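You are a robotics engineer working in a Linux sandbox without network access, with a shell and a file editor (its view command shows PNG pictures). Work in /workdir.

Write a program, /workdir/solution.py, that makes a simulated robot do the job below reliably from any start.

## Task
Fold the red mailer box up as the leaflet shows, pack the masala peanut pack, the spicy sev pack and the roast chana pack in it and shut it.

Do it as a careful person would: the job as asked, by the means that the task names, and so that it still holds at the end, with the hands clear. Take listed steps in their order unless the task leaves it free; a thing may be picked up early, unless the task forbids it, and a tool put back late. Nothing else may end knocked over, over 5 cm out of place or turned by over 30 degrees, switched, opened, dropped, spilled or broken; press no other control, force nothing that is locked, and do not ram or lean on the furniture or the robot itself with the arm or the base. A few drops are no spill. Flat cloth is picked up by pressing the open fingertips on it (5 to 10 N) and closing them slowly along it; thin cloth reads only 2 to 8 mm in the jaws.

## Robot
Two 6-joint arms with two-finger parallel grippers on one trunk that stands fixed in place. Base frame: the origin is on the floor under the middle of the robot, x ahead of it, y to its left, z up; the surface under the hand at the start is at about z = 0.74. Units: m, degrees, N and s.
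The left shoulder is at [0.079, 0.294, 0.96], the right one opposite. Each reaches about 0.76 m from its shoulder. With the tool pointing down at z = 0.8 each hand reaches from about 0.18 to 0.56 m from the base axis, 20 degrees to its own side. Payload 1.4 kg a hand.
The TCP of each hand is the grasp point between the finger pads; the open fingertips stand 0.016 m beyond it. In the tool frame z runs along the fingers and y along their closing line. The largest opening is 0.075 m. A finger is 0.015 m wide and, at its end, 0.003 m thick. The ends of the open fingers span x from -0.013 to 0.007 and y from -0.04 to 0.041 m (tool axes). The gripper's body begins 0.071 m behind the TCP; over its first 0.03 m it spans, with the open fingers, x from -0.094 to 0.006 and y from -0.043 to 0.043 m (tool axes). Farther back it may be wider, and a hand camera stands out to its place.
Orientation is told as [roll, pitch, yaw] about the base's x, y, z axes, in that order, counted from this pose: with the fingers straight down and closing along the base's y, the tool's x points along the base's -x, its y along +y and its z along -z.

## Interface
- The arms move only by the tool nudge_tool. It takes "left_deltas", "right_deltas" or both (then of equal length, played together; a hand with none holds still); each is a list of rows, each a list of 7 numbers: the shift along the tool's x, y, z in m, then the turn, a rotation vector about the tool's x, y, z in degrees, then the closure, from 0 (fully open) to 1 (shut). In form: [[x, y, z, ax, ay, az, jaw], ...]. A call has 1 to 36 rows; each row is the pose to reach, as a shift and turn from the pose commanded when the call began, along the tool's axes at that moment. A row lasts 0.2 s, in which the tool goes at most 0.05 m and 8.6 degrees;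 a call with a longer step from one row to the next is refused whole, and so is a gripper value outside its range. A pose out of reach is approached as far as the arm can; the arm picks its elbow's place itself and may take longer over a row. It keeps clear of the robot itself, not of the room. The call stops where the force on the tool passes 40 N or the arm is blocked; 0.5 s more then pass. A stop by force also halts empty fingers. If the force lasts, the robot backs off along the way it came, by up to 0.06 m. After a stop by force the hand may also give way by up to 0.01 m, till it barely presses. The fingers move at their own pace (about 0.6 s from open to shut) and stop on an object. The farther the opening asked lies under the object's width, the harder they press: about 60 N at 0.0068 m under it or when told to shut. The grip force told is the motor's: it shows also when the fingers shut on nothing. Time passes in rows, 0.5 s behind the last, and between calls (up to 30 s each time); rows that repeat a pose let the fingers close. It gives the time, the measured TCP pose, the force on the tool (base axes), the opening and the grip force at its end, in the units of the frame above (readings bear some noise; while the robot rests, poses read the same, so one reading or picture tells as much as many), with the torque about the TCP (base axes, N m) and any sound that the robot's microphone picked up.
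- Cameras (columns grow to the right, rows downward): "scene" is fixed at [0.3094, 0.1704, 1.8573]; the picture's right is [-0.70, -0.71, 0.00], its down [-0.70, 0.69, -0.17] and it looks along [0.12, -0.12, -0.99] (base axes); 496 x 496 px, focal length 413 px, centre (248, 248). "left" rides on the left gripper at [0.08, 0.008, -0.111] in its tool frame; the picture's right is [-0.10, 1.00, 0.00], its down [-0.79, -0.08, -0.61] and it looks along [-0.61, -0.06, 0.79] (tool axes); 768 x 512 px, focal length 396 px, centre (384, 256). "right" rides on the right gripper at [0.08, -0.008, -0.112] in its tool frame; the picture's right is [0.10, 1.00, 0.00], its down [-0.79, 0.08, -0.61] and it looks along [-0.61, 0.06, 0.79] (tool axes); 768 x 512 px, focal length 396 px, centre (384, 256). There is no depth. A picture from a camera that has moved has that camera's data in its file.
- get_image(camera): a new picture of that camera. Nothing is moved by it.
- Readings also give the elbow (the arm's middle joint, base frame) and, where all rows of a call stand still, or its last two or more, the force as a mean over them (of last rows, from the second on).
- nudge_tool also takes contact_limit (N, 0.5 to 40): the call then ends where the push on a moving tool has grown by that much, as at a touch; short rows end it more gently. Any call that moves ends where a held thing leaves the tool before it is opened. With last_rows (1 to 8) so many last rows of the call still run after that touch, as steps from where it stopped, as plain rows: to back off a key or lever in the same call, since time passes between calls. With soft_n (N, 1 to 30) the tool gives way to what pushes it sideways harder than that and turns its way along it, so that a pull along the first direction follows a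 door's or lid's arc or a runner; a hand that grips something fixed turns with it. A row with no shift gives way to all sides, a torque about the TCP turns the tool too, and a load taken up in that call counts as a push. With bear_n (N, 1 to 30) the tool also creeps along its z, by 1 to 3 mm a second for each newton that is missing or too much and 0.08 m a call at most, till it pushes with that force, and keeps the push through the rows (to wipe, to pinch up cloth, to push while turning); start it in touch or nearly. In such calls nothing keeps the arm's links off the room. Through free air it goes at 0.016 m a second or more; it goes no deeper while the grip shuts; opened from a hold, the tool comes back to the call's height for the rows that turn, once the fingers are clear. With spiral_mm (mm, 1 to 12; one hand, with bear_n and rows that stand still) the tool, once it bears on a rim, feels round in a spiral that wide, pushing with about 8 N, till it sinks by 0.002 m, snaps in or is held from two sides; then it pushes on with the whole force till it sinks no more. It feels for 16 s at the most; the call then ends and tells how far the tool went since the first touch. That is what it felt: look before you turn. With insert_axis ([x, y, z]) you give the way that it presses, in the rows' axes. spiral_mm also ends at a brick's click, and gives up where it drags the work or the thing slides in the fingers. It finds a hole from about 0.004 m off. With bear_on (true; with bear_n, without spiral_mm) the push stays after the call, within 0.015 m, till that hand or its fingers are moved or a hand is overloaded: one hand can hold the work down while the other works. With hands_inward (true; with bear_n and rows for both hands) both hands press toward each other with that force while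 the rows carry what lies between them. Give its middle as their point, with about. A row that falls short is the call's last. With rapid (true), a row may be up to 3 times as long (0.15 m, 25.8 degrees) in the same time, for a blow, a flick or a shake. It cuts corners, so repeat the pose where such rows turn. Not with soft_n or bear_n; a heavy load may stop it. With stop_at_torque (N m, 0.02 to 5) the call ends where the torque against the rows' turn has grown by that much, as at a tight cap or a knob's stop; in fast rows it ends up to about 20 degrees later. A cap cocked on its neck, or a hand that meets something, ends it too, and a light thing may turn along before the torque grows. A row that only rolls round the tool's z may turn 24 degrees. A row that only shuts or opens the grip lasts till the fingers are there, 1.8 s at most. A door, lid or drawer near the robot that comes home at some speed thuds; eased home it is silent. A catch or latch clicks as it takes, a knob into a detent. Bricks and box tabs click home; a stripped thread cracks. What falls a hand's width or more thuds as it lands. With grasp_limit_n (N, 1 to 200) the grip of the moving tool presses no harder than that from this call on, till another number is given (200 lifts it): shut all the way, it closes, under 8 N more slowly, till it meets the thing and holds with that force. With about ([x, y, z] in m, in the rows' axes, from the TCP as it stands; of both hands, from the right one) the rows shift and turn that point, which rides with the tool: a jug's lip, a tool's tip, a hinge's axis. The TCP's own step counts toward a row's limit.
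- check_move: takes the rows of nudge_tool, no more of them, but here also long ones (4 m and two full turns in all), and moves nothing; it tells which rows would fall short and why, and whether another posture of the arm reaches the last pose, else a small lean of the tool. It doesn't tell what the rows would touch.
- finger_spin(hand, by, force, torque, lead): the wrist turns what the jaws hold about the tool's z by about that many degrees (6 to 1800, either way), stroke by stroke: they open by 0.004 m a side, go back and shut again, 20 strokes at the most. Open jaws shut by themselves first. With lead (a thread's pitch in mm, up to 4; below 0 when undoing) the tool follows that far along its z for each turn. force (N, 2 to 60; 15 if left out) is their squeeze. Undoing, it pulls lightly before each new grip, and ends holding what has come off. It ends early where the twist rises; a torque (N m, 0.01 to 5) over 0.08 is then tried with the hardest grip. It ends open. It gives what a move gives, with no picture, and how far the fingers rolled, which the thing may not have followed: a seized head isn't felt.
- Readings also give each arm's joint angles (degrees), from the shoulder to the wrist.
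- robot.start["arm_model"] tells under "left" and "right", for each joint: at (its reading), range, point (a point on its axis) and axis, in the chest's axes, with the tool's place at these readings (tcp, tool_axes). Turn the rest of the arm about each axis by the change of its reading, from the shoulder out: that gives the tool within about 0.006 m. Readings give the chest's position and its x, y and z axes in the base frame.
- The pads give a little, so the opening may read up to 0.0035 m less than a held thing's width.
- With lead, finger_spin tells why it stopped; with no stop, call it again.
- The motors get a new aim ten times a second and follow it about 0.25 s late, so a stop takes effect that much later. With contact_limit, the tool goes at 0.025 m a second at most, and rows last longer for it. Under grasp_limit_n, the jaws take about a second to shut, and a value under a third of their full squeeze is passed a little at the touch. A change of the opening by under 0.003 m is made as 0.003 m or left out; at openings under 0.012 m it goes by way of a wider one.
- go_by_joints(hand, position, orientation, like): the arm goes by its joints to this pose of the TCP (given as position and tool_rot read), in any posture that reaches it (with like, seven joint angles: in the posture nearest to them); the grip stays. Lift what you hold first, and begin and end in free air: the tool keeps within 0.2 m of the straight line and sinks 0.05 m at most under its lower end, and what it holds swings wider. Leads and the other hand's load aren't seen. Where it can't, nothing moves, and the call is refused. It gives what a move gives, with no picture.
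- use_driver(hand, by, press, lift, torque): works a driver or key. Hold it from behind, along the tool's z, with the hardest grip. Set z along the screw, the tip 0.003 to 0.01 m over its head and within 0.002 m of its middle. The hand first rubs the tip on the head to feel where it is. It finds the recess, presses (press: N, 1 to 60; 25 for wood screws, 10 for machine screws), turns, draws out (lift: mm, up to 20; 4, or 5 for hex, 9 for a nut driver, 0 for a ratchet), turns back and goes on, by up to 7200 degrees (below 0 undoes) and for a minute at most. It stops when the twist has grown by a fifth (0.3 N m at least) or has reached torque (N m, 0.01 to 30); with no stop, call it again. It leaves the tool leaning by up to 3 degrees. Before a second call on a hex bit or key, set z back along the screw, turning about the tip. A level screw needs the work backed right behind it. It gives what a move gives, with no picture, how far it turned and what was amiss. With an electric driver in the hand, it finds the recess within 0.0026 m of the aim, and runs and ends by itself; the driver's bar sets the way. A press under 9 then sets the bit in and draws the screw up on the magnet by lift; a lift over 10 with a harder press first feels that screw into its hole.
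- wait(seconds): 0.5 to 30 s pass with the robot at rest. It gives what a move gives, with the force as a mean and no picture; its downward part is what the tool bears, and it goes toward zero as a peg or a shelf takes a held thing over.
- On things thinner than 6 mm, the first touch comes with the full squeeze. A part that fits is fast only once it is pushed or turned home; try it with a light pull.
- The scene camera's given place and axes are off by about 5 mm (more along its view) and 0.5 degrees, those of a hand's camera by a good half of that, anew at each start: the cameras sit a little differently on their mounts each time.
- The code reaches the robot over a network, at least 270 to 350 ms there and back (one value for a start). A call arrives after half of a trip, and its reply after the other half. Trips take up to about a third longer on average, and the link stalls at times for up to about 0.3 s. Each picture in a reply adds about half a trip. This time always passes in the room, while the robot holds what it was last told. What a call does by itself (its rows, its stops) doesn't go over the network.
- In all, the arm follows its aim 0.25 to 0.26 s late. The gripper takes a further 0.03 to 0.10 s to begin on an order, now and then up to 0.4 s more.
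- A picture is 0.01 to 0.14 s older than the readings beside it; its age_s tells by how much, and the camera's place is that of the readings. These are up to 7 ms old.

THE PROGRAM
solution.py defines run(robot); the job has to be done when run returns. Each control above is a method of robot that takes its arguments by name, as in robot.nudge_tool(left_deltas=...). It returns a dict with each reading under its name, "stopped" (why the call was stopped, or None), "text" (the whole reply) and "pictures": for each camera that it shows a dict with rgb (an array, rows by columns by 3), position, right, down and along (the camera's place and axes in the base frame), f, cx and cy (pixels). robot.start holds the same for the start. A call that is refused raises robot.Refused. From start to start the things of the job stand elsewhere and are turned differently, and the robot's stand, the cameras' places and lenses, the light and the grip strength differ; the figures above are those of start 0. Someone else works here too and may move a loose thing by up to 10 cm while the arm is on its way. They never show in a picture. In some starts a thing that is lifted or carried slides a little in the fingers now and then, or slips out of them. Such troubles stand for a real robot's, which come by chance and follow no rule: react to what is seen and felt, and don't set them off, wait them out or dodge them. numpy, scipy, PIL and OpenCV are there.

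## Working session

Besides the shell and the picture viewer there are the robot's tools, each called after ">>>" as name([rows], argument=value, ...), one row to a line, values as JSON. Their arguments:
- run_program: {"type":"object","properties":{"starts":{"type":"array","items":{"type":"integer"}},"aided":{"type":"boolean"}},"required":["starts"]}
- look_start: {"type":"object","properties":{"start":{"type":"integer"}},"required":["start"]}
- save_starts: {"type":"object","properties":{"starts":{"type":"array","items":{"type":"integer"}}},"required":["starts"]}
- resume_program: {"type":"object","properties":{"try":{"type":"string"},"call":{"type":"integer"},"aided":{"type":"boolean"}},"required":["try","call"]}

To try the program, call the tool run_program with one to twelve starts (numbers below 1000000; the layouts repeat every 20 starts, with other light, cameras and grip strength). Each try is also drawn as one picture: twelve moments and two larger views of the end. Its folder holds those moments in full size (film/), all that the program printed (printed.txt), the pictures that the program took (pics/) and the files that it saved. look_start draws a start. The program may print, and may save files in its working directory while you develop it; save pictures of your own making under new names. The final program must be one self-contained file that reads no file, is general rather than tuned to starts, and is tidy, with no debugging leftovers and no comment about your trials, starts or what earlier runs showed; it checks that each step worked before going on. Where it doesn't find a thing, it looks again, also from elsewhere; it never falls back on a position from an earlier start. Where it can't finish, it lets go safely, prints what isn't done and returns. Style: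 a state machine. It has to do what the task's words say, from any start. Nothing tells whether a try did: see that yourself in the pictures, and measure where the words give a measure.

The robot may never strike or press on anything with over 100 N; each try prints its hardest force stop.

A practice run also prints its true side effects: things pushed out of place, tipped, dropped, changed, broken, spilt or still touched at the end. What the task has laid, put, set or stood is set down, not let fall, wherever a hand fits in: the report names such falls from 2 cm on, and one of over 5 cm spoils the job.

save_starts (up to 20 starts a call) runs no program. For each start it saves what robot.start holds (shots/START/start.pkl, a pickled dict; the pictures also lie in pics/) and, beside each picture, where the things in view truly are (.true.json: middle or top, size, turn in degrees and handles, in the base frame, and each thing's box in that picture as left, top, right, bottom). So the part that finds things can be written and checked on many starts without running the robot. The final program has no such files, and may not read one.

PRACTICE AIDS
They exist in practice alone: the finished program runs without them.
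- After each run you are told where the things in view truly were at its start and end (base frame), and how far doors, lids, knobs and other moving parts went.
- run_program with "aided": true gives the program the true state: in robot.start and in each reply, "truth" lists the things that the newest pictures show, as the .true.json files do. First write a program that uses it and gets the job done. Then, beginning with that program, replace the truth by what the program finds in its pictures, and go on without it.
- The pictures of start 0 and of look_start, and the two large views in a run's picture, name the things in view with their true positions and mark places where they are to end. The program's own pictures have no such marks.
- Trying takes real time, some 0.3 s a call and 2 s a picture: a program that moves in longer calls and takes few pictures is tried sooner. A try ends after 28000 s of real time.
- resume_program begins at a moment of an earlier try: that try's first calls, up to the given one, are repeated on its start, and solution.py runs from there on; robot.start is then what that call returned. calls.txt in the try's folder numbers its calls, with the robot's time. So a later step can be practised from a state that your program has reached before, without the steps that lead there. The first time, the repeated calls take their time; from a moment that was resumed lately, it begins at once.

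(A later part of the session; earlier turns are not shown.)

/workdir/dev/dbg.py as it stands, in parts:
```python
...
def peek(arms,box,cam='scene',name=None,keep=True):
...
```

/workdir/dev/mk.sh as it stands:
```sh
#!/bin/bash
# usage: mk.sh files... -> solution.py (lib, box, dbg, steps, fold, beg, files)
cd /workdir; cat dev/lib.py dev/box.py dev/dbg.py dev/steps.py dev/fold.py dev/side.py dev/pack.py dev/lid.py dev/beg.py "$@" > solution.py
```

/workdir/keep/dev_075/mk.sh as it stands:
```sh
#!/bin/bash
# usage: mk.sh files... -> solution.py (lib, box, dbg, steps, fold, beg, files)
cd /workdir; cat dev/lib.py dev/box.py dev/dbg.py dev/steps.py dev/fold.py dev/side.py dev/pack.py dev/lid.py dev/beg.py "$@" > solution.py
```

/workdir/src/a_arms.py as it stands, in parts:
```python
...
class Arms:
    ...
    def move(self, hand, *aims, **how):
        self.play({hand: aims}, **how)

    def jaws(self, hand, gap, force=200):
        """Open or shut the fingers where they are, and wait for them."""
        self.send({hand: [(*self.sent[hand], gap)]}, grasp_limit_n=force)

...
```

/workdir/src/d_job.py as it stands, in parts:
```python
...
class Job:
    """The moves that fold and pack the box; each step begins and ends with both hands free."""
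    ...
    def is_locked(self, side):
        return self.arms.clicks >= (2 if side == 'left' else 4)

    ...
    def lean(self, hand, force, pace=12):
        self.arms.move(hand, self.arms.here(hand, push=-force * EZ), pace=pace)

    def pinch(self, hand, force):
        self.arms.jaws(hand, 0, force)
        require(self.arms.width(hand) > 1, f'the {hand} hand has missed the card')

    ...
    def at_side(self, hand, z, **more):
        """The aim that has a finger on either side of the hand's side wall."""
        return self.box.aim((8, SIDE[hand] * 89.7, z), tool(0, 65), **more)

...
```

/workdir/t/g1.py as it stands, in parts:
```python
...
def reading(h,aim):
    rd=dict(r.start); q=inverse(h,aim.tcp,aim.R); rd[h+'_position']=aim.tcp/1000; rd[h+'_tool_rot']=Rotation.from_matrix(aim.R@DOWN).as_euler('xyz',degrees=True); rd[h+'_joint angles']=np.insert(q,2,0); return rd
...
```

```bash
cd /workdir; cat t/hook.py; cat t/mk.sh
```

```text
# ================================================================= development hooks (not in the final file)
import inspect as _inspect, pickle as _pickle, time as _time, traceback as _tb
np.set_printoptions(precision=1,suppress=True,linewidth=250)
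_LOG=open('log.txt','w'); CTX={'n':0,'truth':{},'lags':[],'looks':[]}
_print=print
def log(*a): _print(*a,file=_LOG); _LOG.flush()
TN={'front wall':'front','back wall':'back','lid':'lid','tuck flap':'tuck'}
for _s in HANDS:
    for _a,_b in(('front ear','front ear'),('back ear','back ear'),('outer wall','outer'),('wall top','top'),('inner wall','inner'),('lid wing','wing')): TN[f'{_s} {_a}']=f'{_s} {_b}'
SHORT={n:(n.split()[0][0].upper()+''.join(w[0] for w in n.split()[1:]) if ' ' in n else n) for n in CREASES}
def _tag():
    f=_inspect.currentframe().f_back.f_back; out=[]
    while f:
        if f.f_code.co_qualname.startswith('Job.') and '<' not in f.f_code.co_qualname: out.append(f'{f.f_code.co_name}:{f.f_lineno-JOB0}')
        f=f.f_back
    return '/'.join(out[:2])
class Counted:
    def __init__(s,robot): s._r=robot
    def __getattr__(s,k):
        v=getattr(s._r,k)
        if k in('start','Refused'): return v
        def call(**a):
            CTX['n']+=1; r=v(**a)
            if k=='get_image':
                CTX['truth'].update({t['name']:t for t in r.get('truth') or []})
            else:
                CTX['truth']={}
                ex={k:v for k,v in r.items() if not any(k==h+'_'+x for h in HANDS for x in ('position','tool_rot','wrist_force','wrist_torque','grip_width','grip_force','joint angles','elbow')) and k not in('text','time','truth','pictures','chest position','chest axes') and 'allow a turn' not in k and 'mean force' not in k and k!='stops so far' and v}
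                if ex: log('  !',CTX['n'],_tag(),str(ex)[:260])
            return r
        return call
def true_box():
    T=CTX['truth']; ang={TN[n[15:]]:t['now'] for n,t in T.items() if 'now' in t}; b=T.get('red mailer box'); box=CTX['job'].box
    return ang,(vec(b['centre'][0]*1000,b['centre'][1]*1000,box.pose[2]+(b['yaw']+90-box.pose[2]+90)%180-90,b['tilt']) if b else None)
def peek(cam='scene',tag=''):
    if not CFG.get('aided',1): return
    CTX['job'].eyes.robot.get_image(camera=cam); ang,b=true_box()
    log('  SEE',f"#{CTX['n']}",tag,b,' '.join(f'{SHORT[k]}{v:.0f}' for k,v in ang.items() if abs(v)>.6))
_play,_look,_take,_fit,_jaws=Arms.play,Eyes.look,Eyes.take,Eyes.fit,Arms.jaws
def play(self,paths,**o):
    tag=_tag(); before={h:read_joints(self.reading,h) for h in HANDS}; sent=dict(self.sent); rows={h:self.rows(h,a,o.get('pace',40),o.get('bend',8)) for h,a in paths.items()}
    try: return _play(self,paths,**o)
    finally:
        box=CTX['job'].box; free=_inspect.currentframe().f_back.f_code.co_name=='swing'
        for h in paths:
            w=self.where(h); e=box.R.T@(w-self.aim[h].point); q,qc=read_joints(self.reading,h),inverse(h,*self.sent[h])
            CTX['lags'].append(dict(hand=h,tag=tag,free=free,q=q,before=before[h],path=np.array([inverse(h,*sent[h])]+[inverse(h,p,R) for p,R,_ in rows[h]]),push=self.aim[h].push,F=self.reading[h+'_wrist_force'],qi=inverse(h,*read_pose(self.reading,h))))
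            log(f"{'s' if free else 'm'} #{CTX['n']} {tag} {h[0]} at{box.local(w).round().astype(int)} e{e.round().astype(int)} w{self.width(h):.0f}")
        for k,cam in CFG.get('peek',{}).items():
            if not free and tag.startswith(k): peek(cam if cam!='hand' else list(paths)[0],tag)
def jaws(self,hand,*a):
    r=_jaws(self,hand,*a); log(f"j #{CTX['n']} {_tag()} {hand[0]} {a} w{self.width(hand):.1f}"); return r
def take(self,camera):
    v=_take(self,camera); v.n=CTX['n']; return v
def fit(self,views,prior,spread):
    r=_fit(self,views,prior,spread); CTX['match']=CTX.get('match','')+f' {r[0]:.2f}'
    CTX['looks'].append(dict(views=[(v.n,v.camera,{k:x for k,x in v.reading.items() if k not in('pictures','arm_model','truth','text')}) for v in views],prior=prior,spread=spread,cov=self.covariance,state=r.state,match=r.match,truth=true_box(),tag=_tag())); return r
def look(self,*c,**k):
    CTX['match']=''; unsure=[n for n,d in self.doubt.items() if d>3.01]
    try: return _look(self,*c,**k)
    finally:
        ang,b=true_box(); A=self.box.angles
        s=' '.join(f'{SHORT[n]}{A[n]:.0f}'+(f'({ang[n]:.0f})' if n in ang and abs(ang[n]-A[n])>2 else '')+(f'~{self.doubt[n]:.0f}' if self.doubt[n]>3.5 else '') for n in CREASES if n in unsure or n in ang and abs(ang[n]-A[n])>5)
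        log(f"L #{CTX['n']} {_tag()} {''.join(x[0] for x in c)}{CTX['match']} {self.box.pose.round().astype(int)}",'' if b is None else f'd{self.box.pose-b[:3]}'+(f' tilt{b[3]}' if b[3] else ''),s)
Arms.play,Eyes.look,Eyes.take,Eyes.fit,Arms.jaws=play,look,take,fit,jaws
def _dump(job):
    plain=lambda o:{k:v for k,v in vars(o).items() if k not in('robot','arms','box','eyes','views')}
    a=plain(job.arms); a['aim']={h:vars(x) for h,x in a['aim'].items()}; a['reading']={k:v for k,v in a['reading'].items() if k not in('pictures','arm_model')}
    return dict(n=CTX['n'],arms=a,box=plain(job.box),eyes=plain(job.eyes),job=plain(job))
_init,_run,_bring=Job.__init__,run,Job.bring_box
INDEX={s.name:k for k,s in enumerate(STATES)}
def init(self,robot):
    _init(self,robot); CTX['job']=self
    if CFG.get('resume'):
        d=_pickle.load(open('/workdir/runs/%s/state%s.pkl'%CFG['resume'][:2],'rb')); CTX['n']=d['n']; K=CFG['resume'][-1]
        self.found,self.pressed,self.packed=K>0,{s for s,k in(('left',5),('right',7)) if K>k},set(list(TINTS)[:max(0,K-12)])
        for o,k in((self.arms,'arms'),(self.box,'box'),(self.eyes,'eyes'),(self,'job')): vars(o).update(d[k])
        self.arms.aim={h:Aim(**x) for h,x in self.arms.aim.items()}; exec(CFG.get('set',''))
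def bring(job,pose):
    name=_inspect.currentframe().f_back.f_locals['state'].name; k=INDEX.get(name,-1); seen=CTX.setdefault('dumped',Counter())
    log(f"== {k if k>=0 else 99} {name} #{CTX['n']} t{job.arms.reading['time']:.0f} real{_time.time()-T0:.0f}")
    _pickle.dump(_dump(job),open(f"state{k if k>=0 else 99}{'_%d'%seen[k] if seen[k] else ''}.pkl",'wb')); seen[k]+=1
    if k>CFG.get('last',99): raise StopIteration
    _bring(job,pose)
Job.__init__,Job.bring_box=init,bring
def print(*a): log('  PRINT',*a); _print(*a)
T0=_time.time()
if CFG.get('resume'): STATES=STATES[CFG['resume'][-1]:]
TRIES=CFG.get('tries',TRIES)
def run(robot):
    try: _run(Counted(robot)); log('END')
    except StopIteration: log('STOP')
    except Exception: log(_tb.format_exc()); raise
    finally:
        j=CTX['job']; log(f"t{j.arms.reading['time']:.0f} real{_time.time()-T0:.0f} calls{CTX['n']} off",j.arms.offset['left'],j.arms.offset['right'])
        _pickle.dump({k:CTX[k] for k in('lags','looks')},open('data.pkl','wb'))
#!/bin/bash
# mk.sh "dict(last=3, resume=('076_start0',4), peek={'flick':'hand'})" [extra.py] -> solution.py with hooks;  mk.sh final -> without
cd /workdir; cat src/*.py > solution.py
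if [ "$1" != final ]; then
  printf "\n\nCFG=%s\nJOB0=%d\n" "${1:-{\}}" $(cat src/[abc]*.py | wc -l) >> solution.py
  [ -n "$2" ] && cat "$2" >> solution.py
  cat t/hook.py >> solution.py
fi
python -c "compile(open('solution.py').read(),'s','exec')"
python t/smoke.py
```

```bash
cd /workdir; cat src/a_arms.py
```

```text
"""Fold the red mailer box up, pack the three snack packs in it and shut it.

Lengths are in mm, angles in degrees and forces in N; only the calls to the robot use metres.
The box frame has its origin under the middle of the base, X towards the lid and Y to the left.
"""
import re
from collections import Counter, namedtuple
from dataclasses import dataclass, replace

import cv2
import numpy as np
from scipy.ndimage import map_coordinates
from scipy.optimize import least_squares
from scipy.spatial.distance import cdist
from scipy.spatial.transform import Rotation


class Trouble(Exception):
    """A step did not go as planned."""


# ------------------------------------------------------------------------------------ geometry

def vec(*values):
    return np.array(values, float)


def unit(v):
    return v / np.linalg.norm(v)


def sind(angle):
    return np.sin(np.radians(angle))


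def cosd(angle):
    return np.cos(np.radians(angle))


def heading(v):
    return np.degrees(np.arctan2(v[1], v[0]))


def turn(v):
    """The rotation matrix of a rotation vector."""
    angle = np.linalg.norm(v)
    if angle < 1e-9:
        return np.eye(3)
    K = np.array([[0, -v[2], v[1]], [v[2], 0, -v[0]], [-v[1], v[0], 0]]) / angle
    return np.eye(3) + sind(angle) * K + (1 - cosd(angle)) * K @ K


def rot(axis, angle):
    return turn(unit(axis) * angle)


def turn_of(R):
    return Rotation.from_matrix(R).as_rotvec(degrees=True)


EX, EY, EZ = np.eye(3)
TABLE = 740.0


# ---------------------------------------------------------------------------------------- arms

HANDS = ('left', 'right')
SIDE = {'left': 1, 'right': -1}
OPEN = 75.0
MOST_ROWS = 36
TIP = vec(0, 0, 16)
DOWN = np.diag([-1.0, 1, -1])
JOINT_LOW = vec(-148, -88, 2, -88, 2, -118)
JOINT_HIGH = vec(173, 118, 175, 88, 178, 118)
JOINT_STIFFNESS = vec(80, 80, 80, 10, 10, 10) * 1000  # N mm per radian


def tool(azimuth, slope, roll=0):
    """Fingers towards the azimuth, sloping down; without roll they close level, camera behind."""
    return rot(EZ, azimuth) @ rot(EY, slope - 90) @ DOWN @ rot(EZ, roll)


def foot(hand):
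    """Where the arm's first axis passes the shoulder."""
    return vec(60, 300 * SIDE[hand], 960)


def forward(hand, q):
    """The TCP, the tool's axes, and a point and the axis of each joint."""
    s = SIDE[hand]
    out = vec(cosd(q[0]), -s * sind(q[0]), 0)
    across = vec(-out[1], out[0], 0)

    def link(angle):
        return sind(angle) * out + cosd(angle) * EZ

    shoulder = foot(hand) + 20 * out
    elbow = shoulder + 264 * link(q[1])
    bend = elbow + 245 * link(q[1] + q[2]) + 60 * link(q[1] + q[2] - 90)
    pitch = q[1] + q[2] + q[3]
    wrist, up = bend + 74 * link(pitch), link(pitch - 90)
    z = rot(s * up, q[4] - 90) @ link(pitch)
    x = rot(-s * z, q[5]) @ -up
    points = np.array([foot(hand), shoulder, elbow, bend, wrist, wrist])
    axes = np.array([-s * EZ, across, across, across, s * up, -s * z])
    return wrist + 166 * z + 44 * x, np.c_[x, np.cross(z, x), z], points, axes


def inverse(hand, tcp, R):
    """The joint angles for a pose of the tool; one that is too far gives a stretched arm."""
    s, z = SIDE[hand], R[:, 2]
    wrist = tcp + R @ vec(-44, 0, -166) - foot(hand)
    out = unit(wrist * (1, 1, 0))
    pitch = np.arctan2(-z[2], z @ out)
    r, h = wrist @ out - 20 - 74 * np.cos(pitch), wrist[2] + 74 * np.sin(pitch)
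    upper, fore, span = 264, np.hypot(245, 60), np.hypot(r, h)
    first = np.arctan2(h, r) + np.arccos(np.clip(
        (upper ** 2 + span ** 2 - fore ** 2) / (2 * upper * span), -1, 1))
    second = np.arctan2(h - upper * np.sin(first), r - upper * np.cos(first)) - np.arctan2(60, 245)
    unrolled = -(np.sin(pitch) * out + np.cos(pitch) * EZ)
    return np.degrees([
        -s * np.arctan2(out[1], out[0]), np.pi / 2 - first, first - second, pitch + second,
        np.pi / 2 + s * np.arcsin(np.clip(z @ np.cross(EZ, out), -1, 1)),
        -s * np.arctan2(np.cross(unrolled, R[:, 0]) @ z, unrolled @ R[:, 0])])


def read_pose(reading, hand):
    R = Rotation.from_euler('xyz', reading[hand + '_tool_rot'], degrees=True).as_matrix() @ DOWN
    return vec(*reading[hand + '_position']) * 1000, R


def read_joints(reading, hand):
    return np.delete(reading[hand + '_joint angles'], 2)


def true_pose(reading, hand, offset):
    """The pose of the tool, given how far each joint is from its reading."""
    q, (p, R) = read_joints(reading, hand), read_pose(reading, hand)
    (p0, R0), (p1, R1) = forward(hand, q)[:2], forward(hand, q + offset)[:2]
    return p + p1 - p0, R1 @ R0.T @ R


@dataclass
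class Aim:
    """Where the point `at` of the tool is to be, how the tool is turned, and what it pushes with.

    gap is the opening of the jaws (None keeps it) and pace the longest row on the way there.
    """
    point: np.ndarray
    R: np.ndarray
    at: np.ndarray = (0, 0, 16)
    push: np.ndarray = (0, 0, 0)
    gap: float = None
    pace: float = None

    def __post_init__(self):
        self.point, self.at, self.push = vec(*self.point), vec(*self.at), vec(*self.push)

    @property
    def tcp(self):
        return self.point - self.R @ self.at

    def but(self, **changes):
        return replace(self, **{'gap': None, 'pace': None, **changes})

    def shifted(self, by, **changes):
        return self.but(point=self.point + by, **changes)

    def turned(self, pivot, R, **changes):
        return self.but(point=pivot + R @ (self.point - pivot), R=R @ self.R, **changes)


def leeway(hand, aim):
    """How many degrees the aim leaves to a joint's limit or to a nearly stretched elbow."""
    q = inverse(hand, aim.tcp, aim.R)
    return min((q - JOINT_LOW).min(), (JOINT_HIGH - q).min(), q[2] - 25)


def between(first, last, count):
    """Rows in even steps from one place, turn and opening to another."""
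    (p0, R0, gap0), (p, R, gap) = first, last
    return [(p0 + (p - p0) * k, R0 @ turn(turn_of(R0.T @ R) * k), gap0 + (gap - gap0) * k)
            for k in np.arange(1, count + 1) / count]


class Arms:
    """Moves the two soft arms by aims in true room coordinates."""

    def __init__(self, robot):
        self.robot, self.reading = robot, robot.start
        self.offset = {hand: np.zeros(6) for hand in HANDS}
        self.sent = {hand: read_pose(self.reading, hand) for hand in HANDS}
        self.gap = {hand: min(OPEN, self.width(hand)) for hand in HANDS}
        self.aim = {hand: Aim(*self.sent[hand], at=(0, 0, 0)) for hand in HANDS}
        self.unsure, self.clicks = set(HANDS), 0

    def width(self, hand):
        return self.reading[hand + '_grip_width'] * 1000

    def here(self, hand, **changes):
        """The hand's last aim, moved to where the hand has got to and without a push."""
        p, R = true_pose(self.reading, hand, self.offset[hand])
        return self.aim[hand].but(**{'point': p + R @ self.aim[hand].at, 'push': (0, 0, 0), **changes})

    def where(self, hand):
        return self.here(hand).point

    def joints(self, hand, aim):
        """Joint angles for an aim; at a joint's limit the tool leans so as to keep to the point."""
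        low, high = JOINT_LOW + self.offset[hand], JOINT_HIGH + self.offset[hand]
        low[2] = 20
        q = inverse(hand, aim.tcp, aim.R)
        if np.all((low < q) & (q < high)):
            return q

        def miss(q):
            p, R = forward(hand, q)[:2]
            return np.r_[p + R @ aim.at - aim.point, 0.5 * turn_of(R @ aim.R.T)]

        best = least_squares(miss, np.clip(q, low + 1, high - 1), bounds=(low, high), xtol=1e-4)
        if np.linalg.norm(best.fun[3:]) > 0.5 * 20:
            raise Trouble(f'the {hand} hand cannot reach {aim.point.round()}')
        return best.x

    def command(self, hand, aim):
        """The pose to ask for, so that the joints give way to the aim under its push."""
        q = self.joints(hand, aim)
        _, _, points, axes = forward(hand, q)
        give = np.degrees(np.cross(axes, aim.point - points) @ aim.push / JOINT_STIFFNESS)
        return forward(hand, np.clip(q + give - self.offset[hand], JOINT_LOW, JOINT_HIGH))[:2]

    def rows(self, hand, aims, pace, bend):
        """The poses and openings, row by row, that lead through the aims."""
        rows = [(*self.sent[hand], self.gap[hand])]
        for aim in aims:
            (p0, R0, gap), (p, R) = rows[-1], self.command(hand, aim)
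            count = max(1, np.linalg.norm(p - p0) / (aim.pace or pace), np.linalg.norm(turn_of(R0.T @ R)) / bend)
            rows += between(rows[-1], (p, R, gap if aim.gap is None else aim.gap), int(np.ceil(count)))
        return rows[1:]

    def play(self, paths, pace=40, bend=8, rest=0, **options):
        """Take the hands through their aims side by side."""
        rows = {hand: self.rows(hand, aims, pace, bend) for hand, aims in paths.items()}
        self.aim.update({hand: aims[-1] for hand, aims in paths.items()})
        count = max(map(len, rows.values())) + rest
        self.send({hand: path + path[-1:] * (count - len(path)) for hand, path in rows.items()}, **options)

    def nudge(self, rows, **options):
        """Make one call of the rows, and return why it was stopped, if it was."""
        deltas = {}
        for hand, path in rows.items():
            p0, R0 = self.sent[hand]
            deltas[hand + '_deltas'] = [
                np.r_[R0.T @ (p - p0) / 1000, turn_of(R0.T @ R), np.clip(1 - gap / OPEN, 0, 1)].tolist()
                for p, R, gap in path]
        try:
            self.reading = self.robot.nudge_tool(**deltas, **options)
        except self.robot.Refused as refusal:
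            raise Trouble(f'a move was refused: {refusal}')
        self.clicks += str(self.reading.get('heard')).count('click')
        return self.reading['stopped'] or '; '.join(
            f'{key}: {text}' for key, text in self.reading.items() if 'reach' in key)

    def send(self, rows, holding=False, **options):
        """Send rows; a stop is trouble, unless card merely slid from between the fingers."""
        while count := min(MOST_ROWS, *map(len, rows.values())):
            stop = self.nudge({hand: path[:count] for hand, path in rows.items()}, **options)
            slid = 'left the tool' in stop and not holding and re.search(r'row (\d+)', stop)
            if slid:
                count, holding = max(1, int(slid[1])), True
            for hand, path in rows.items():
                last, rows[hand] = path[count - 1], path[count:]
                self.sent[hand], self.gap[hand] = read_pose(self.reading, hand) if stop else last[:2], last[2]
                if slid:
                    rows[hand] = between((*self.sent[hand], last[2]), last, 4) + rows[hand]
            if stop:
                self.unsure |= set(rows)
                if not slid:
                    raise Trouble(stop)

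    def move(self, hand, *aims, **how):
        self.play({hand: aims}, **how)

    def jaws(self, hand, gap, force=200):
        """Open or shut the fingers where they are, and wait for them."""
        self.send({hand: [(*self.sent[hand], gap)]}, grasp_limit_n=force)

    def settle(self, hand):
        """Command the pose that the hand has, so that later shifts count from a known pose."""
        p, R = read_pose(self.reading, hand)
        angles = Rotation.from_matrix(R @ DOWN).as_euler('xyz', degrees=True)
        try:
            self.reading = self.robot.go_by_joints(
                hand=hand, position=(p / 1000).tolist(), orientation=angles.tolist(),
                like=list(self.reading[hand + '_joint angles']))
        except self.robot.Refused:
            return
        self.sent[hand] = p, R
        self.unsure.discard(hand)

    def swing(self, **goals):
        """Move through free air, along straight lines in the joints."""
        paths = {}
        for hand, aims in goals.items():
            if hand in self.unsure:
                self.settle(hand)
            q0, paths[hand] = inverse(hand, *self.sent[hand]) + self.offset[hand], []
            for aim in aims:
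                q, (p0, R0) = self.joints(hand, aim), forward(hand, q0)[:2]
                n = int(np.ceil(max(1, np.linalg.norm(aim.tcp - p0) / 38, np.abs(q - q0).max() / 10,
                                    np.linalg.norm(turn_of(R0.T @ aim.R)) / 7.4)))
                paths[hand] += [Aim(*forward(hand, q0 + (q - q0) * k / n)[:2], (0, 0, 0), gap=aim.gap)
                                for k in range(1, n)] + [aim]
                q0 = q
        self.play(paths, pace=49, bend=8.5)
```

```bash
cd /workdir; sed -n 852,910p src/d_job.py; cat > /tmp/x1.py <<'E'

def seat_tabs(self, hand):
    for height, force in ((30, 9), (22, 9), (30, 14)):
        if not self.is_locked(hand):
            self.arms.move(hand, self.at_side(hand, height, gap=22), pace=20)
            self.pinch(hand, force); peek('scene','pinched')
            self.lean(hand, 10, 8)
            self.lean(hand, 19, 5); peek('scene','19N %s'%self.arms.reading[hand+'_tool_rot'])
            self.lean(hand, 0, 15); peek('scene','0N %s'%self.arms.reading[hand+'_tool_rot'])
            self.arms.jaws(hand, 22); peek('scene','open')
    raise StopIteration
Job.seat_tabs=seat_tabs
E
t/mk.sh "dict(last=5,tries=1,resume=('104_start29',5))" /tmp/x1.py
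```

```text
# ------------------------------------------------------------------------------- state machine

# A state has the pose that the box is brought to first, what is then done, and the test that it is done.
State = namedtuple('State', 'name pose act is_done')


def side_states(side):
    return (State(f'close the {side} side', SIDE_POSE[side] if side == 'left' else None,
                  lambda job: job.close_side(side), lambda job: job.is_closed(side)),
            State(f'lock the {side} side', SIDE_POSE[side],
                  lambda job: job.press_side(side), lambda job: side in job.pressed))


def pack_state(name):
    return State(f'pack the {name}', FLAP_POSE['left'], lambda job: job.pack(name), lambda job: name in job.packed)


STATES = (
    State('find the blank', None, Job.survey, lambda job: job.found),
    State('prop the lid up', WALL_POSE, Job.prop_lid, lambda job: job.is_folded(back=7) or job.is_folded(front=25)),
    State('fold the front wall', WALL_POSE, Job.fold_front,
          lambda job: job.is_folded(front=79) or job.is_folded(back=50)),
    State('fold the back wall', WALL_POSE, Job.fold_back,
          lambda job: job.is_folded(back=82 if job.box.pose[2] > 45 else 50)),
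    *side_states('left'),
    *side_states('right'),
    State('fold the right wing', None, Job.fold_right_wing, lambda job: job.is_square('right')),
    State('fold the left wing', FLAP_POSE['left'], Job.fold_left_wing, lambda job: job.is_square('left')),
    State('fold the tuck flap', FLAP_POSE['left'], Job.fold_tuck, lambda job: job.is_folded(tuck=30)),
    State('crease the tuck flap', FLAP_POSE['left'], Job.press_tuck, lambda job: 'tuck' in job.pressed),
    *map(pack_state, TINTS),
    State('shut the lid', FLAP_POSE['left'], Job.shut, Job.is_shut))
BACK_OFF = State('back off', None, Job.back_off, None)
TRIES = 4


def run(robot):
    """Always take up the first state that is not done; after trouble, back off and look first."""
    job, tries, state = Job(robot), Counter(), STATES[0]
    while state and tries[state.name] < TRIES:
        job.repeats = tries[state.name]
        tries[state.name] += 1
        try:
            job.bring_box(state.pose)
            state.act(job)
            if state is not BACK_OFF:
                job.inspect()
        except Trouble as trouble:
            print(f'Trouble while trying to {state.name}: {trouble}')
            state = BACK_OFF
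        else:
            tries[BACK_OFF.name] = 0
            state = next((state for state in STATES if not state.is_done(job)), None)
    left = [state.name for state in STATES if not state.is_done(job)]
    print('Not done: ' + ', '.join(left) if left else 'The box is folded, packed and shut.')
Trouble while trying to lock the left side: the box has been moved
smoke ok
```

>>> resume_program(try="104_start29", call=213, aided=true)

```text
start 29: the program ran to its end; ended at 456 s after 34 calls; force stops 0; side effects: gift left side is still touched; gift left inner is still touched; picture: runs/105_start29/film.png
truly, at the start (base frame, m): red mailer box middle [0.394, 0.195, 0.741], turned -77.0 degrees; masala peanut pack middle [0.349, -0.173, 0.757], turned -79.0 degrees; red mailer box inside top [0.398, 0.196, 0.743], turned -77.0 degrees; spicy sev pack middle [0.422, -0.155, 0.757], turned -76.0 degrees; roast chana pack middle [0.496, -0.136, 0.757], turned -73.0 degrees; red mailer box front wall middle [0.307, 0.176, 0.741], turned to 0.0 degrees (shut 90.0, open 0.0); red mailer box right front ear middle [0.334, 0.064, 0.741], turned to -0.0 degrees (shut 90.0, open 0.0); red mailer box left front ear middle [0.283, 0.288, 0.741], turned to -0.0 degrees (shut 90.0, open 0.0); red mailer box right outer wall middle [0.422, 0.072, 0.741], turned to -0.0 degrees (shut 90.0, open 0.0); red mailer box left outer wall middle [0.366, 0.318, 0.741], turned to -0.0 degrees (shut 90.0, open 0.0); red mailer box right wall top middle [0.43, 0.037, 0.741], turned to 0.0 degrees (shut 90.0, open 0.0); red mailer box back wall middle [0.481, 0.215, 0.741], turned to -0.0 degrees (shut 90.0, open 0.0); red mailer box left wall top middle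 [0.358, 0.353, 0.741], turned to 0.0 degrees (shut 90.0, open 0.0); red mailer box right inner wall middle [0.437, 0.003, 0.741], turned to 0.0 degrees (shut 90.0, open 0.0); red mailer box right back ear middle [0.505, 0.102, 0.741], turned to 0.0 degrees (shut 90.0, open 0.0); red mailer box left back ear middle [0.454, 0.327, 0.741], turned to 0.0 degrees (shut 90.0, open 0.0)
truly, at the end (base frame, m): red mailer box middle [0.396, 0.189, 0.741], turned -78.0 degrees; masala peanut pack middle [0.349, -0.173, 0.757], turned -79.0 degrees; red mailer box inside top [0.4, 0.19, 0.743], turned -78.0 degrees; spicy sev pack middle [0.422, -0.155, 0.757], turned -76.0 degrees; roast chana pack middle [0.496, -0.136, 0.757], turned -73.0 degrees; red mailer box left inner wall middle [0.38, 0.267, 0.778], turned to 97.1 degrees (shut 90.0, open 0.0); red mailer box left outer wall middle [0.377, 0.281, 0.774], turned to 88.9 degrees (shut 90.0, open 0.0); red mailer box left wall top middle [0.377, 0.279, 0.808], turned to 68.0 degrees (shut 90.0, open 0.0); red mailer box left back ear middle [0.412, 0.285, 0.775], turned to 89.3 degrees (shut 90.0, open 0.0); red mailer box back wall middle [0.455, 0.202, 0.774], turned to 83.8 degrees (shut 90.0, open 0.0); red mailer box front wall middle [0.339, 0.177, 0.774], turned to 85.8 degrees (shut 90.0, open 0.0); red mailer box left lid wing middle [0.473, 0.314, 0.846], turned to 0.6 degrees (shut 90.0, open 0.0); red mailer box lid middle [0.496, 0.211, 0.846], turned to -37.9 degrees (shut 90.0, open 0.0); red mailer box right back ear middle [0.493, 0.097, 0.771], turned to -36.7 degrees (shut 90.0, open 0.0); red mailer box right front ear middle [0.354, 0.064, 0.772], turned to -21.1 degrees (shut 90.0, open 0.0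); red mailer box right outer wall middle [0.423, 0.066, 0.742], turned to 0.0 degrees (shut 90.0, open 0.0)
truly, parts that move: red mailer box front wall turns from 90 (shut) to 0 (open) degrees: 0 at the start, 0 to 151.4 on the way, 85.8 at the end; red mailer box right front ear turns from 90 (shut) to 0 (open) degrees: -0 at the start, -42.7 to 0.1 on the way, -21.1 at the end; red mailer box left front ear turns from 90 (shut) to 0 (open) degrees: -0 at the start, -42.7 to 164.3 on the way, 89.5 at the end; red mailer box right outer wall turns from 90 (shut) to 0 (open) degrees: -0 at the start, -0 to 8 on the way, 0 at the end; red mailer box left outer wall turns from 90 (shut) to 0 (open) degrees: -0 at the start, -0 to 90.4 on the way, 88.9 at the end; red mailer box right wall top turns from 90 (shut) to 0 (open) degrees: 0 at the start, 0 to 2.4 on the way, 1.2 at the end; red mailer box back wall turns from 90 (shut) to 0 (open) degrees: -0 at the start, -0 to 160.6 on the way, 83.8 at the end; red mailer box left wall top turns from 90 (shut) to 0 (open) degrees: 0 at the start, -0.1 to 93.3 on the way, 68 at the end
```

```bash
cd /workdir; cut -c1-230 runs/105_start29/log.txt
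```

```text
== 5 lock the left side #213 t410 real494
s #214 hover:123/straddle:248 l at[ 9 90 97] e[1 0 2] w38
L #216 confirm:119/hover:124 sl 0.94 [406 187  12] d[-1.1  1.  -0.5] Lt86(69) Li94(109) Rfe-15
m #217 straddle:249/press_side:561 l at[10 90 32] e[2 0 2] w38
m #218 press_side:562 l at[ 9 90 32] e[1 0 2] w22
j #219 pinch:145/press_side:562 l (0, 9) w8.8
  SEE #220 pinched [407. 185.  13.   0.] Li113 Lo90 Lt67 Lbe90 back85 front86 lid-38 Rbe-37 Rfe-21 tuck-1
m #221 lean:142/press_side:562 l at[ 8 92 30] e[-1  2 -1] w9
m #222 lean:142/press_side:562 l at[ 5 92 28] e[-3  0 -2] w9
  SEE #223 19N [-2.4, -23.5, 15.6] [407. 185.  13.   0.] Li112 Lo90 Lt68 Lbe90 back85 front86 lid-38 Rbe-37 Rfe-21 tuck-1
m #224 lean:142/press_side:562 l at[ 9 90 32] e[ 4 -2  3] w9
  SEE #225 0N [-2.7, -24.5, 15.7] [406. 185.  13.   0.] Li112 Lo90 Lt68 Lbe90 back85 front86 lid-38 Rbe-37 Rfe-21 tuck-1
j #226 press_side:562 l (22,) w21.7
  SEE #227 open [405. 189.  12.   0.] Li95 Lo89 Lt68 Lbe89 back84 front86 lid-38 Rbe-37 Rfe-21 tuck-1
m #228 press_side:562 l at[10 90 25] e[2 0 3] w22
j #229 pinch:145/press_side:562 l (0, 9) w13.5
  SEE #230 pinched [406. 186.  12.   0.] Li104 Lo90 Lt70 Lbe90 back84 front86 lid-38 Rbe-37 Rfe-21
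m #231 lean:142/press_side:562 l at[ 9 91 24] e[-1  1 -1] w9
m #232 lean:142/press_side:562 l at[ 7 92 22] e[-3  1 -2] w9
  SEE #233 19N [-2.3, -23.5, 15.6] [407. 184.  13.   0.] Li112 Lo90 Lt68 Lbe90 back84 front86 lid-38 Rbe-37 Rfe-21
m #234 lean:142/press_side:562 l at[10 91 25] e[ 3 -2  3] w9
  SEE #235 0N [-2.7, -24.7, 15.8] [407. 185.  13.   0.] Li112 Lo90 Lt68 Lbe90 back84 front86 lid-38 Rbe-37 Rfe-21
j #236 press_side:562 l (22,) w22.0
  SEE #237 open [405. 189.  12.   0.] Li98 Lo89 Lt68 Lbe89 back84 front86 lid-38 Rbe-37 Rfe-21
m #238 press_side:562 l at[ 6 90 27] e[-2  1 -3] w22
j #239 pinch:145/press_side:562 l (0, 14) w8.8
  SEE #240 pinched [402. 185.  13.   1.] Li113 Lo90 Lt67 Lbe90 back84 front86 lid-38 Rbe-37 Rfe-21
m #241 lean:142/press_side:562 l at[ 1 92 25] e[-5  1 -3] w9
m #242 lean:142/press_side:562 l at[-3 94 22] e[-4  2 -3] w9
  SEE #243 19N [-2.5, -23.2, 15.6] [398. 184.  13.   0.] Li112 Lo90 Lt68 Lbe90 back84 front86 lid-38 Rbe-37 Rfe-21
m #244 lean:142/press_side:562 l at[ 2 92 25] e[ 5 -3  3] w9
  SEE #245 0N [-2.9, -24.4, 15.7] [398. 184.  13.   0.] Li112 Lo90 Lt68 Lbe90 back84 front86 lid-38 Rbe-37 Rfe-21
j #246 press_side:562 l (22,) w22.0
  SEE #247 open [396. 189.  12.   0.] Li97 Lo89 Lt68 Lbe89 back84 front86 lid-38 Rbe-37 Rfe-21
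STOP
t455 real565 calls247 off [ 0.8 -0.4  0.6 -0.4  1.8 -2.2] [-0.3  0.5 -0.2  1.1 -0.7 -2.8]
```

```bash
cd /workdir
cat > /tmp/x1.py <<'E'

def seat_tabs(self, hand):
    for height, force in ((32, 5), (32, 3), (30, 7)):
        if not self.is_locked(hand):
            self.arms.move(hand, self.at_side(hand, height, gap=16), pace=20)
            self.pinch(hand, force); peek('scene','pinched %s'%self.arms.reading[hand+'_grip_force'])
            for f in (8,14,20):
                self.lean(hand, f, 8); peek('scene','%dN'%f)
            self.lean(hand, 0, 15)
            self.arms.jaws(hand, 16); peek('scene','open')
    raise StopIteration
Job.seat_tabs=seat_tabs
E
t/mk.sh "dict(last=5,tries=1,resume=('104_start29',5))" /tmp/x1.py
```

```text
Trouble while trying to lock the left side: the box has been moved
smoke ok
```

>>> resume_program(try="104_start29", call=213, aided=true)

```text
start 29: the program ran to its end; ended at 432 s after 16 calls; force stops 0; side effects: none; picture: runs/106_start29/film.png
truly, at the start (base frame, m): red mailer box middle [0.394, 0.195, 0.741], turned -77.0 degrees; masala peanut pack middle [0.349, -0.173, 0.757], turned -79.0 degrees; red mailer box inside top [0.398, 0.196, 0.743], turned -77.0 degrees; spicy sev pack middle [0.422, -0.155, 0.757], turned -76.0 degrees; roast chana pack middle [0.496, -0.136, 0.757], turned -73.0 degrees; red mailer box front wall middle [0.307, 0.176, 0.741], turned to 0.0 degrees (shut 90.0, open 0.0); red mailer box right front ear middle [0.334, 0.064, 0.741], turned to -0.0 degrees (shut 90.0, open 0.0); red mailer box left front ear middle [0.283, 0.288, 0.741], turned to -0.0 degrees (shut 90.0, open 0.0); red mailer box right outer wall middle [0.422, 0.072,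 0.741], turned to -0.0 degrees (shut 90.0, open 0.0); red mailer box left outer wall middle [0.366, 0.318, 0.741], turned to -0.0 degrees (shut 90.0, open 0.0); red mailer box right wall top middle [0.43, 0.037, 0.741], turned to 0.0 degrees (shut 90.0, open 0.0); red mailer box back wall middle [0.481, 0.215, 0.741], turned to -0.0 degrees (shut 90.0, open 0.0); red mailer box left wall top middle [0.358, 0.353, 0.741], turned to 0.0 degrees (shut 90.0, open 0.0); red mailer box right inner wall middle [0.437, 0.003, 0.741], turned to 0.0 degrees (shut 90.0, open 0.0); red mailer box right back ear middle [0.505, 0.102, 0.741], turned to 0.0 degrees (shut 90.0, open 0.0); red mailer box left back ear middle [0.454, 0.327, 0.741], turned to 0.0 degrees (shut 90.0, open 0.0)
truly, at the end (base frame, m): red mailer box middle [0.405, 0.185, 0.741], turned -77.0 degrees; masala peanut pack middle [0.349, -0.173, 0.757], turned -79.0 degrees; red mailer box inside top [0.409, 0.186, 0.743], turned -77.0 degrees; spicy sev pack middle [0.422, -0.155, 0.757], turned -76.0 degrees; roast chana pack middle [0.496, -0.136, 0.757], turned -73.0 degrees; red mailer box left outer wall middle [0.384, 0.277, 0.774], turned to 89.6 degrees (shut 90.0, open 0.0); red mailer box left inner wall middle [0.386, 0.27, 0.776], turned to 98.9 degrees (shut 90.0, open 0.0); red mailer box left wall top middle [0.385, 0.273, 0.807], turned to 80.4 degrees (shut 90.0, open 0.0); red mailer box left back ear middle [0.417, 0.28, 0.774], turned to 89.5 degrees (shut 90.0, open 0.0); red mailer box front wall middle [0.348, 0.173, 0.774], turned to 87.8 degrees (shut 90.0, open 0.0); red mailer box back wall middle [0.461, 0.198, 0.774], turned to 87.8 degrees (shut 90.0, open 0.0); red mailer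 box left lid wing middle [0.473, 0.309, 0.849], turned to 0.6 degrees (shut 90.0, open 0.0); red mailer box lid middle [0.497, 0.206, 0.848], turned to -37.9 degrees (shut 90.0, open 0.0); red mailer box right front ear middle [0.365, 0.06, 0.772], turned to -21.1 degrees (shut 90.0, open 0.0); red mailer box right back ear middle [0.5, 0.094, 0.772], turned to -36.7 degrees (shut 90.0, open 0.0); red mailer box right outer wall middle [0.432, 0.062, 0.742], turned to 0.3 degrees (shut 90.0, open 0.0)
truly, parts that move: red mailer box front wall turns from 90 (shut) to 0 (open) degrees: 0 at the start, 0 to 87.8 on the way, 87.8 at the end; red mailer box right front ear turns from 90 (shut) to 0 (open) degrees: -0 at the start, -21.1 to -0 on the way, -21.1 at the end; red mailer box left front ear turns from 90 (shut) to 0 (open) degrees: -0 at the start, -0 to -0 on the way, -0 at the end; red mailer box right outer wall turns from 90 (shut) to 0 (open) degrees: -0 at the start, -0 to 0.3 on the way, 0.3 at the end; red mailer box left outer wall turns from 90 (shut) to 0 (open) degrees: -0 at the start, -0 to 90 on the way, 89.6 at the end; red mailer box right wall top turns from 90 (shut) to 0 (open) degrees: 0 at the start, 0 to 0 on the way, 0 at the end; red mailer box back wall turns from 90 (shut) to 0 (open) degrees: -0 at the start, -0 to 87.8 on the way, 87.8 at the end; red mailer box left wall top turns from 90 (shut) to 0 (open) degrees: 0 at the start, 0 to 80.6 on the way, 80.4 at the end
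```

```bash
cd /workdir; cut -c1-130 runs/106_start29/log.txt
```

```text
== 5 lock the left side #213 t410 real0
s #214 hover:123/straddle:248 l at[ 9 90 97] e[1 0 2] w38
L #216 confirm:119/hover:124 sl 0.94 [406 187  12] d[-1.1  1.  -0.6] Lt86(69) Li94(109) Rfe-15
m #217 straddle:249/press_side:561 l at[10 90 33] e[2 1 3] w38
m #218 press_side:562 l at[ 8 90 32] e[0 1 0] w16
j #219 pinch:145/press_side:562 l (0, 5) w9.2
  SEE #220 pinched 6.2 [407. 185.  13.   0.] Li110 Lo90 Lt70 Lbe90 back85 front86 lid-38 Rbe-37 Rfe-21 tuck-1
m #221 lean:142/press_side:562 l at[ 7 91 31] e[-1  1 -1] w9
  SEE #222 8N [407. 185.  13.   0.] Li109 Lo90 Lt71 Lbe90 back85 front86 lid-38 Rbe-37 Rfe-21 tuck-1
  ! 223 lean:142/press_side:562 {'heard': 'click, click'}
m #223 lean:142/press_side:562 l at[ 6 92 28] e[-1  1 -3] w10
  SEE #224 14N [406. 185.  13.   0.] Li100 Lo90 Lt80 Lbe90 back87 front87 lid-38 Rbe-37 tuck-1 Rfe-21
m #225 lean:142/press_side:562 l at[-1 94 18] e[ -7   2 -10] w10
  SEE #226 20N [404. 185.  13.   0.] Lo90 Li100 Lt81 Lbe90 front88 back88 lid-38 Rbe-37 Rfe-21
m #227 lean:142/press_side:562 l at[ 4 92 20] e[ 5 -2  2] w9
j #228 press_side:562 l (16,) w16.3
  SEE #229 open [405. 185.  13.   0.] Lo90 Li99 Lt80 Lbe90 front88 back88 lid-38 Rfe-21 Rbe-37
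STOP
t432 real29 calls229 off [ 0.8 -0.4  0.6 -0.4  1.8 -2.2] [-0.3  0.5 -0.2  1.1 -0.7 -2.8]
```

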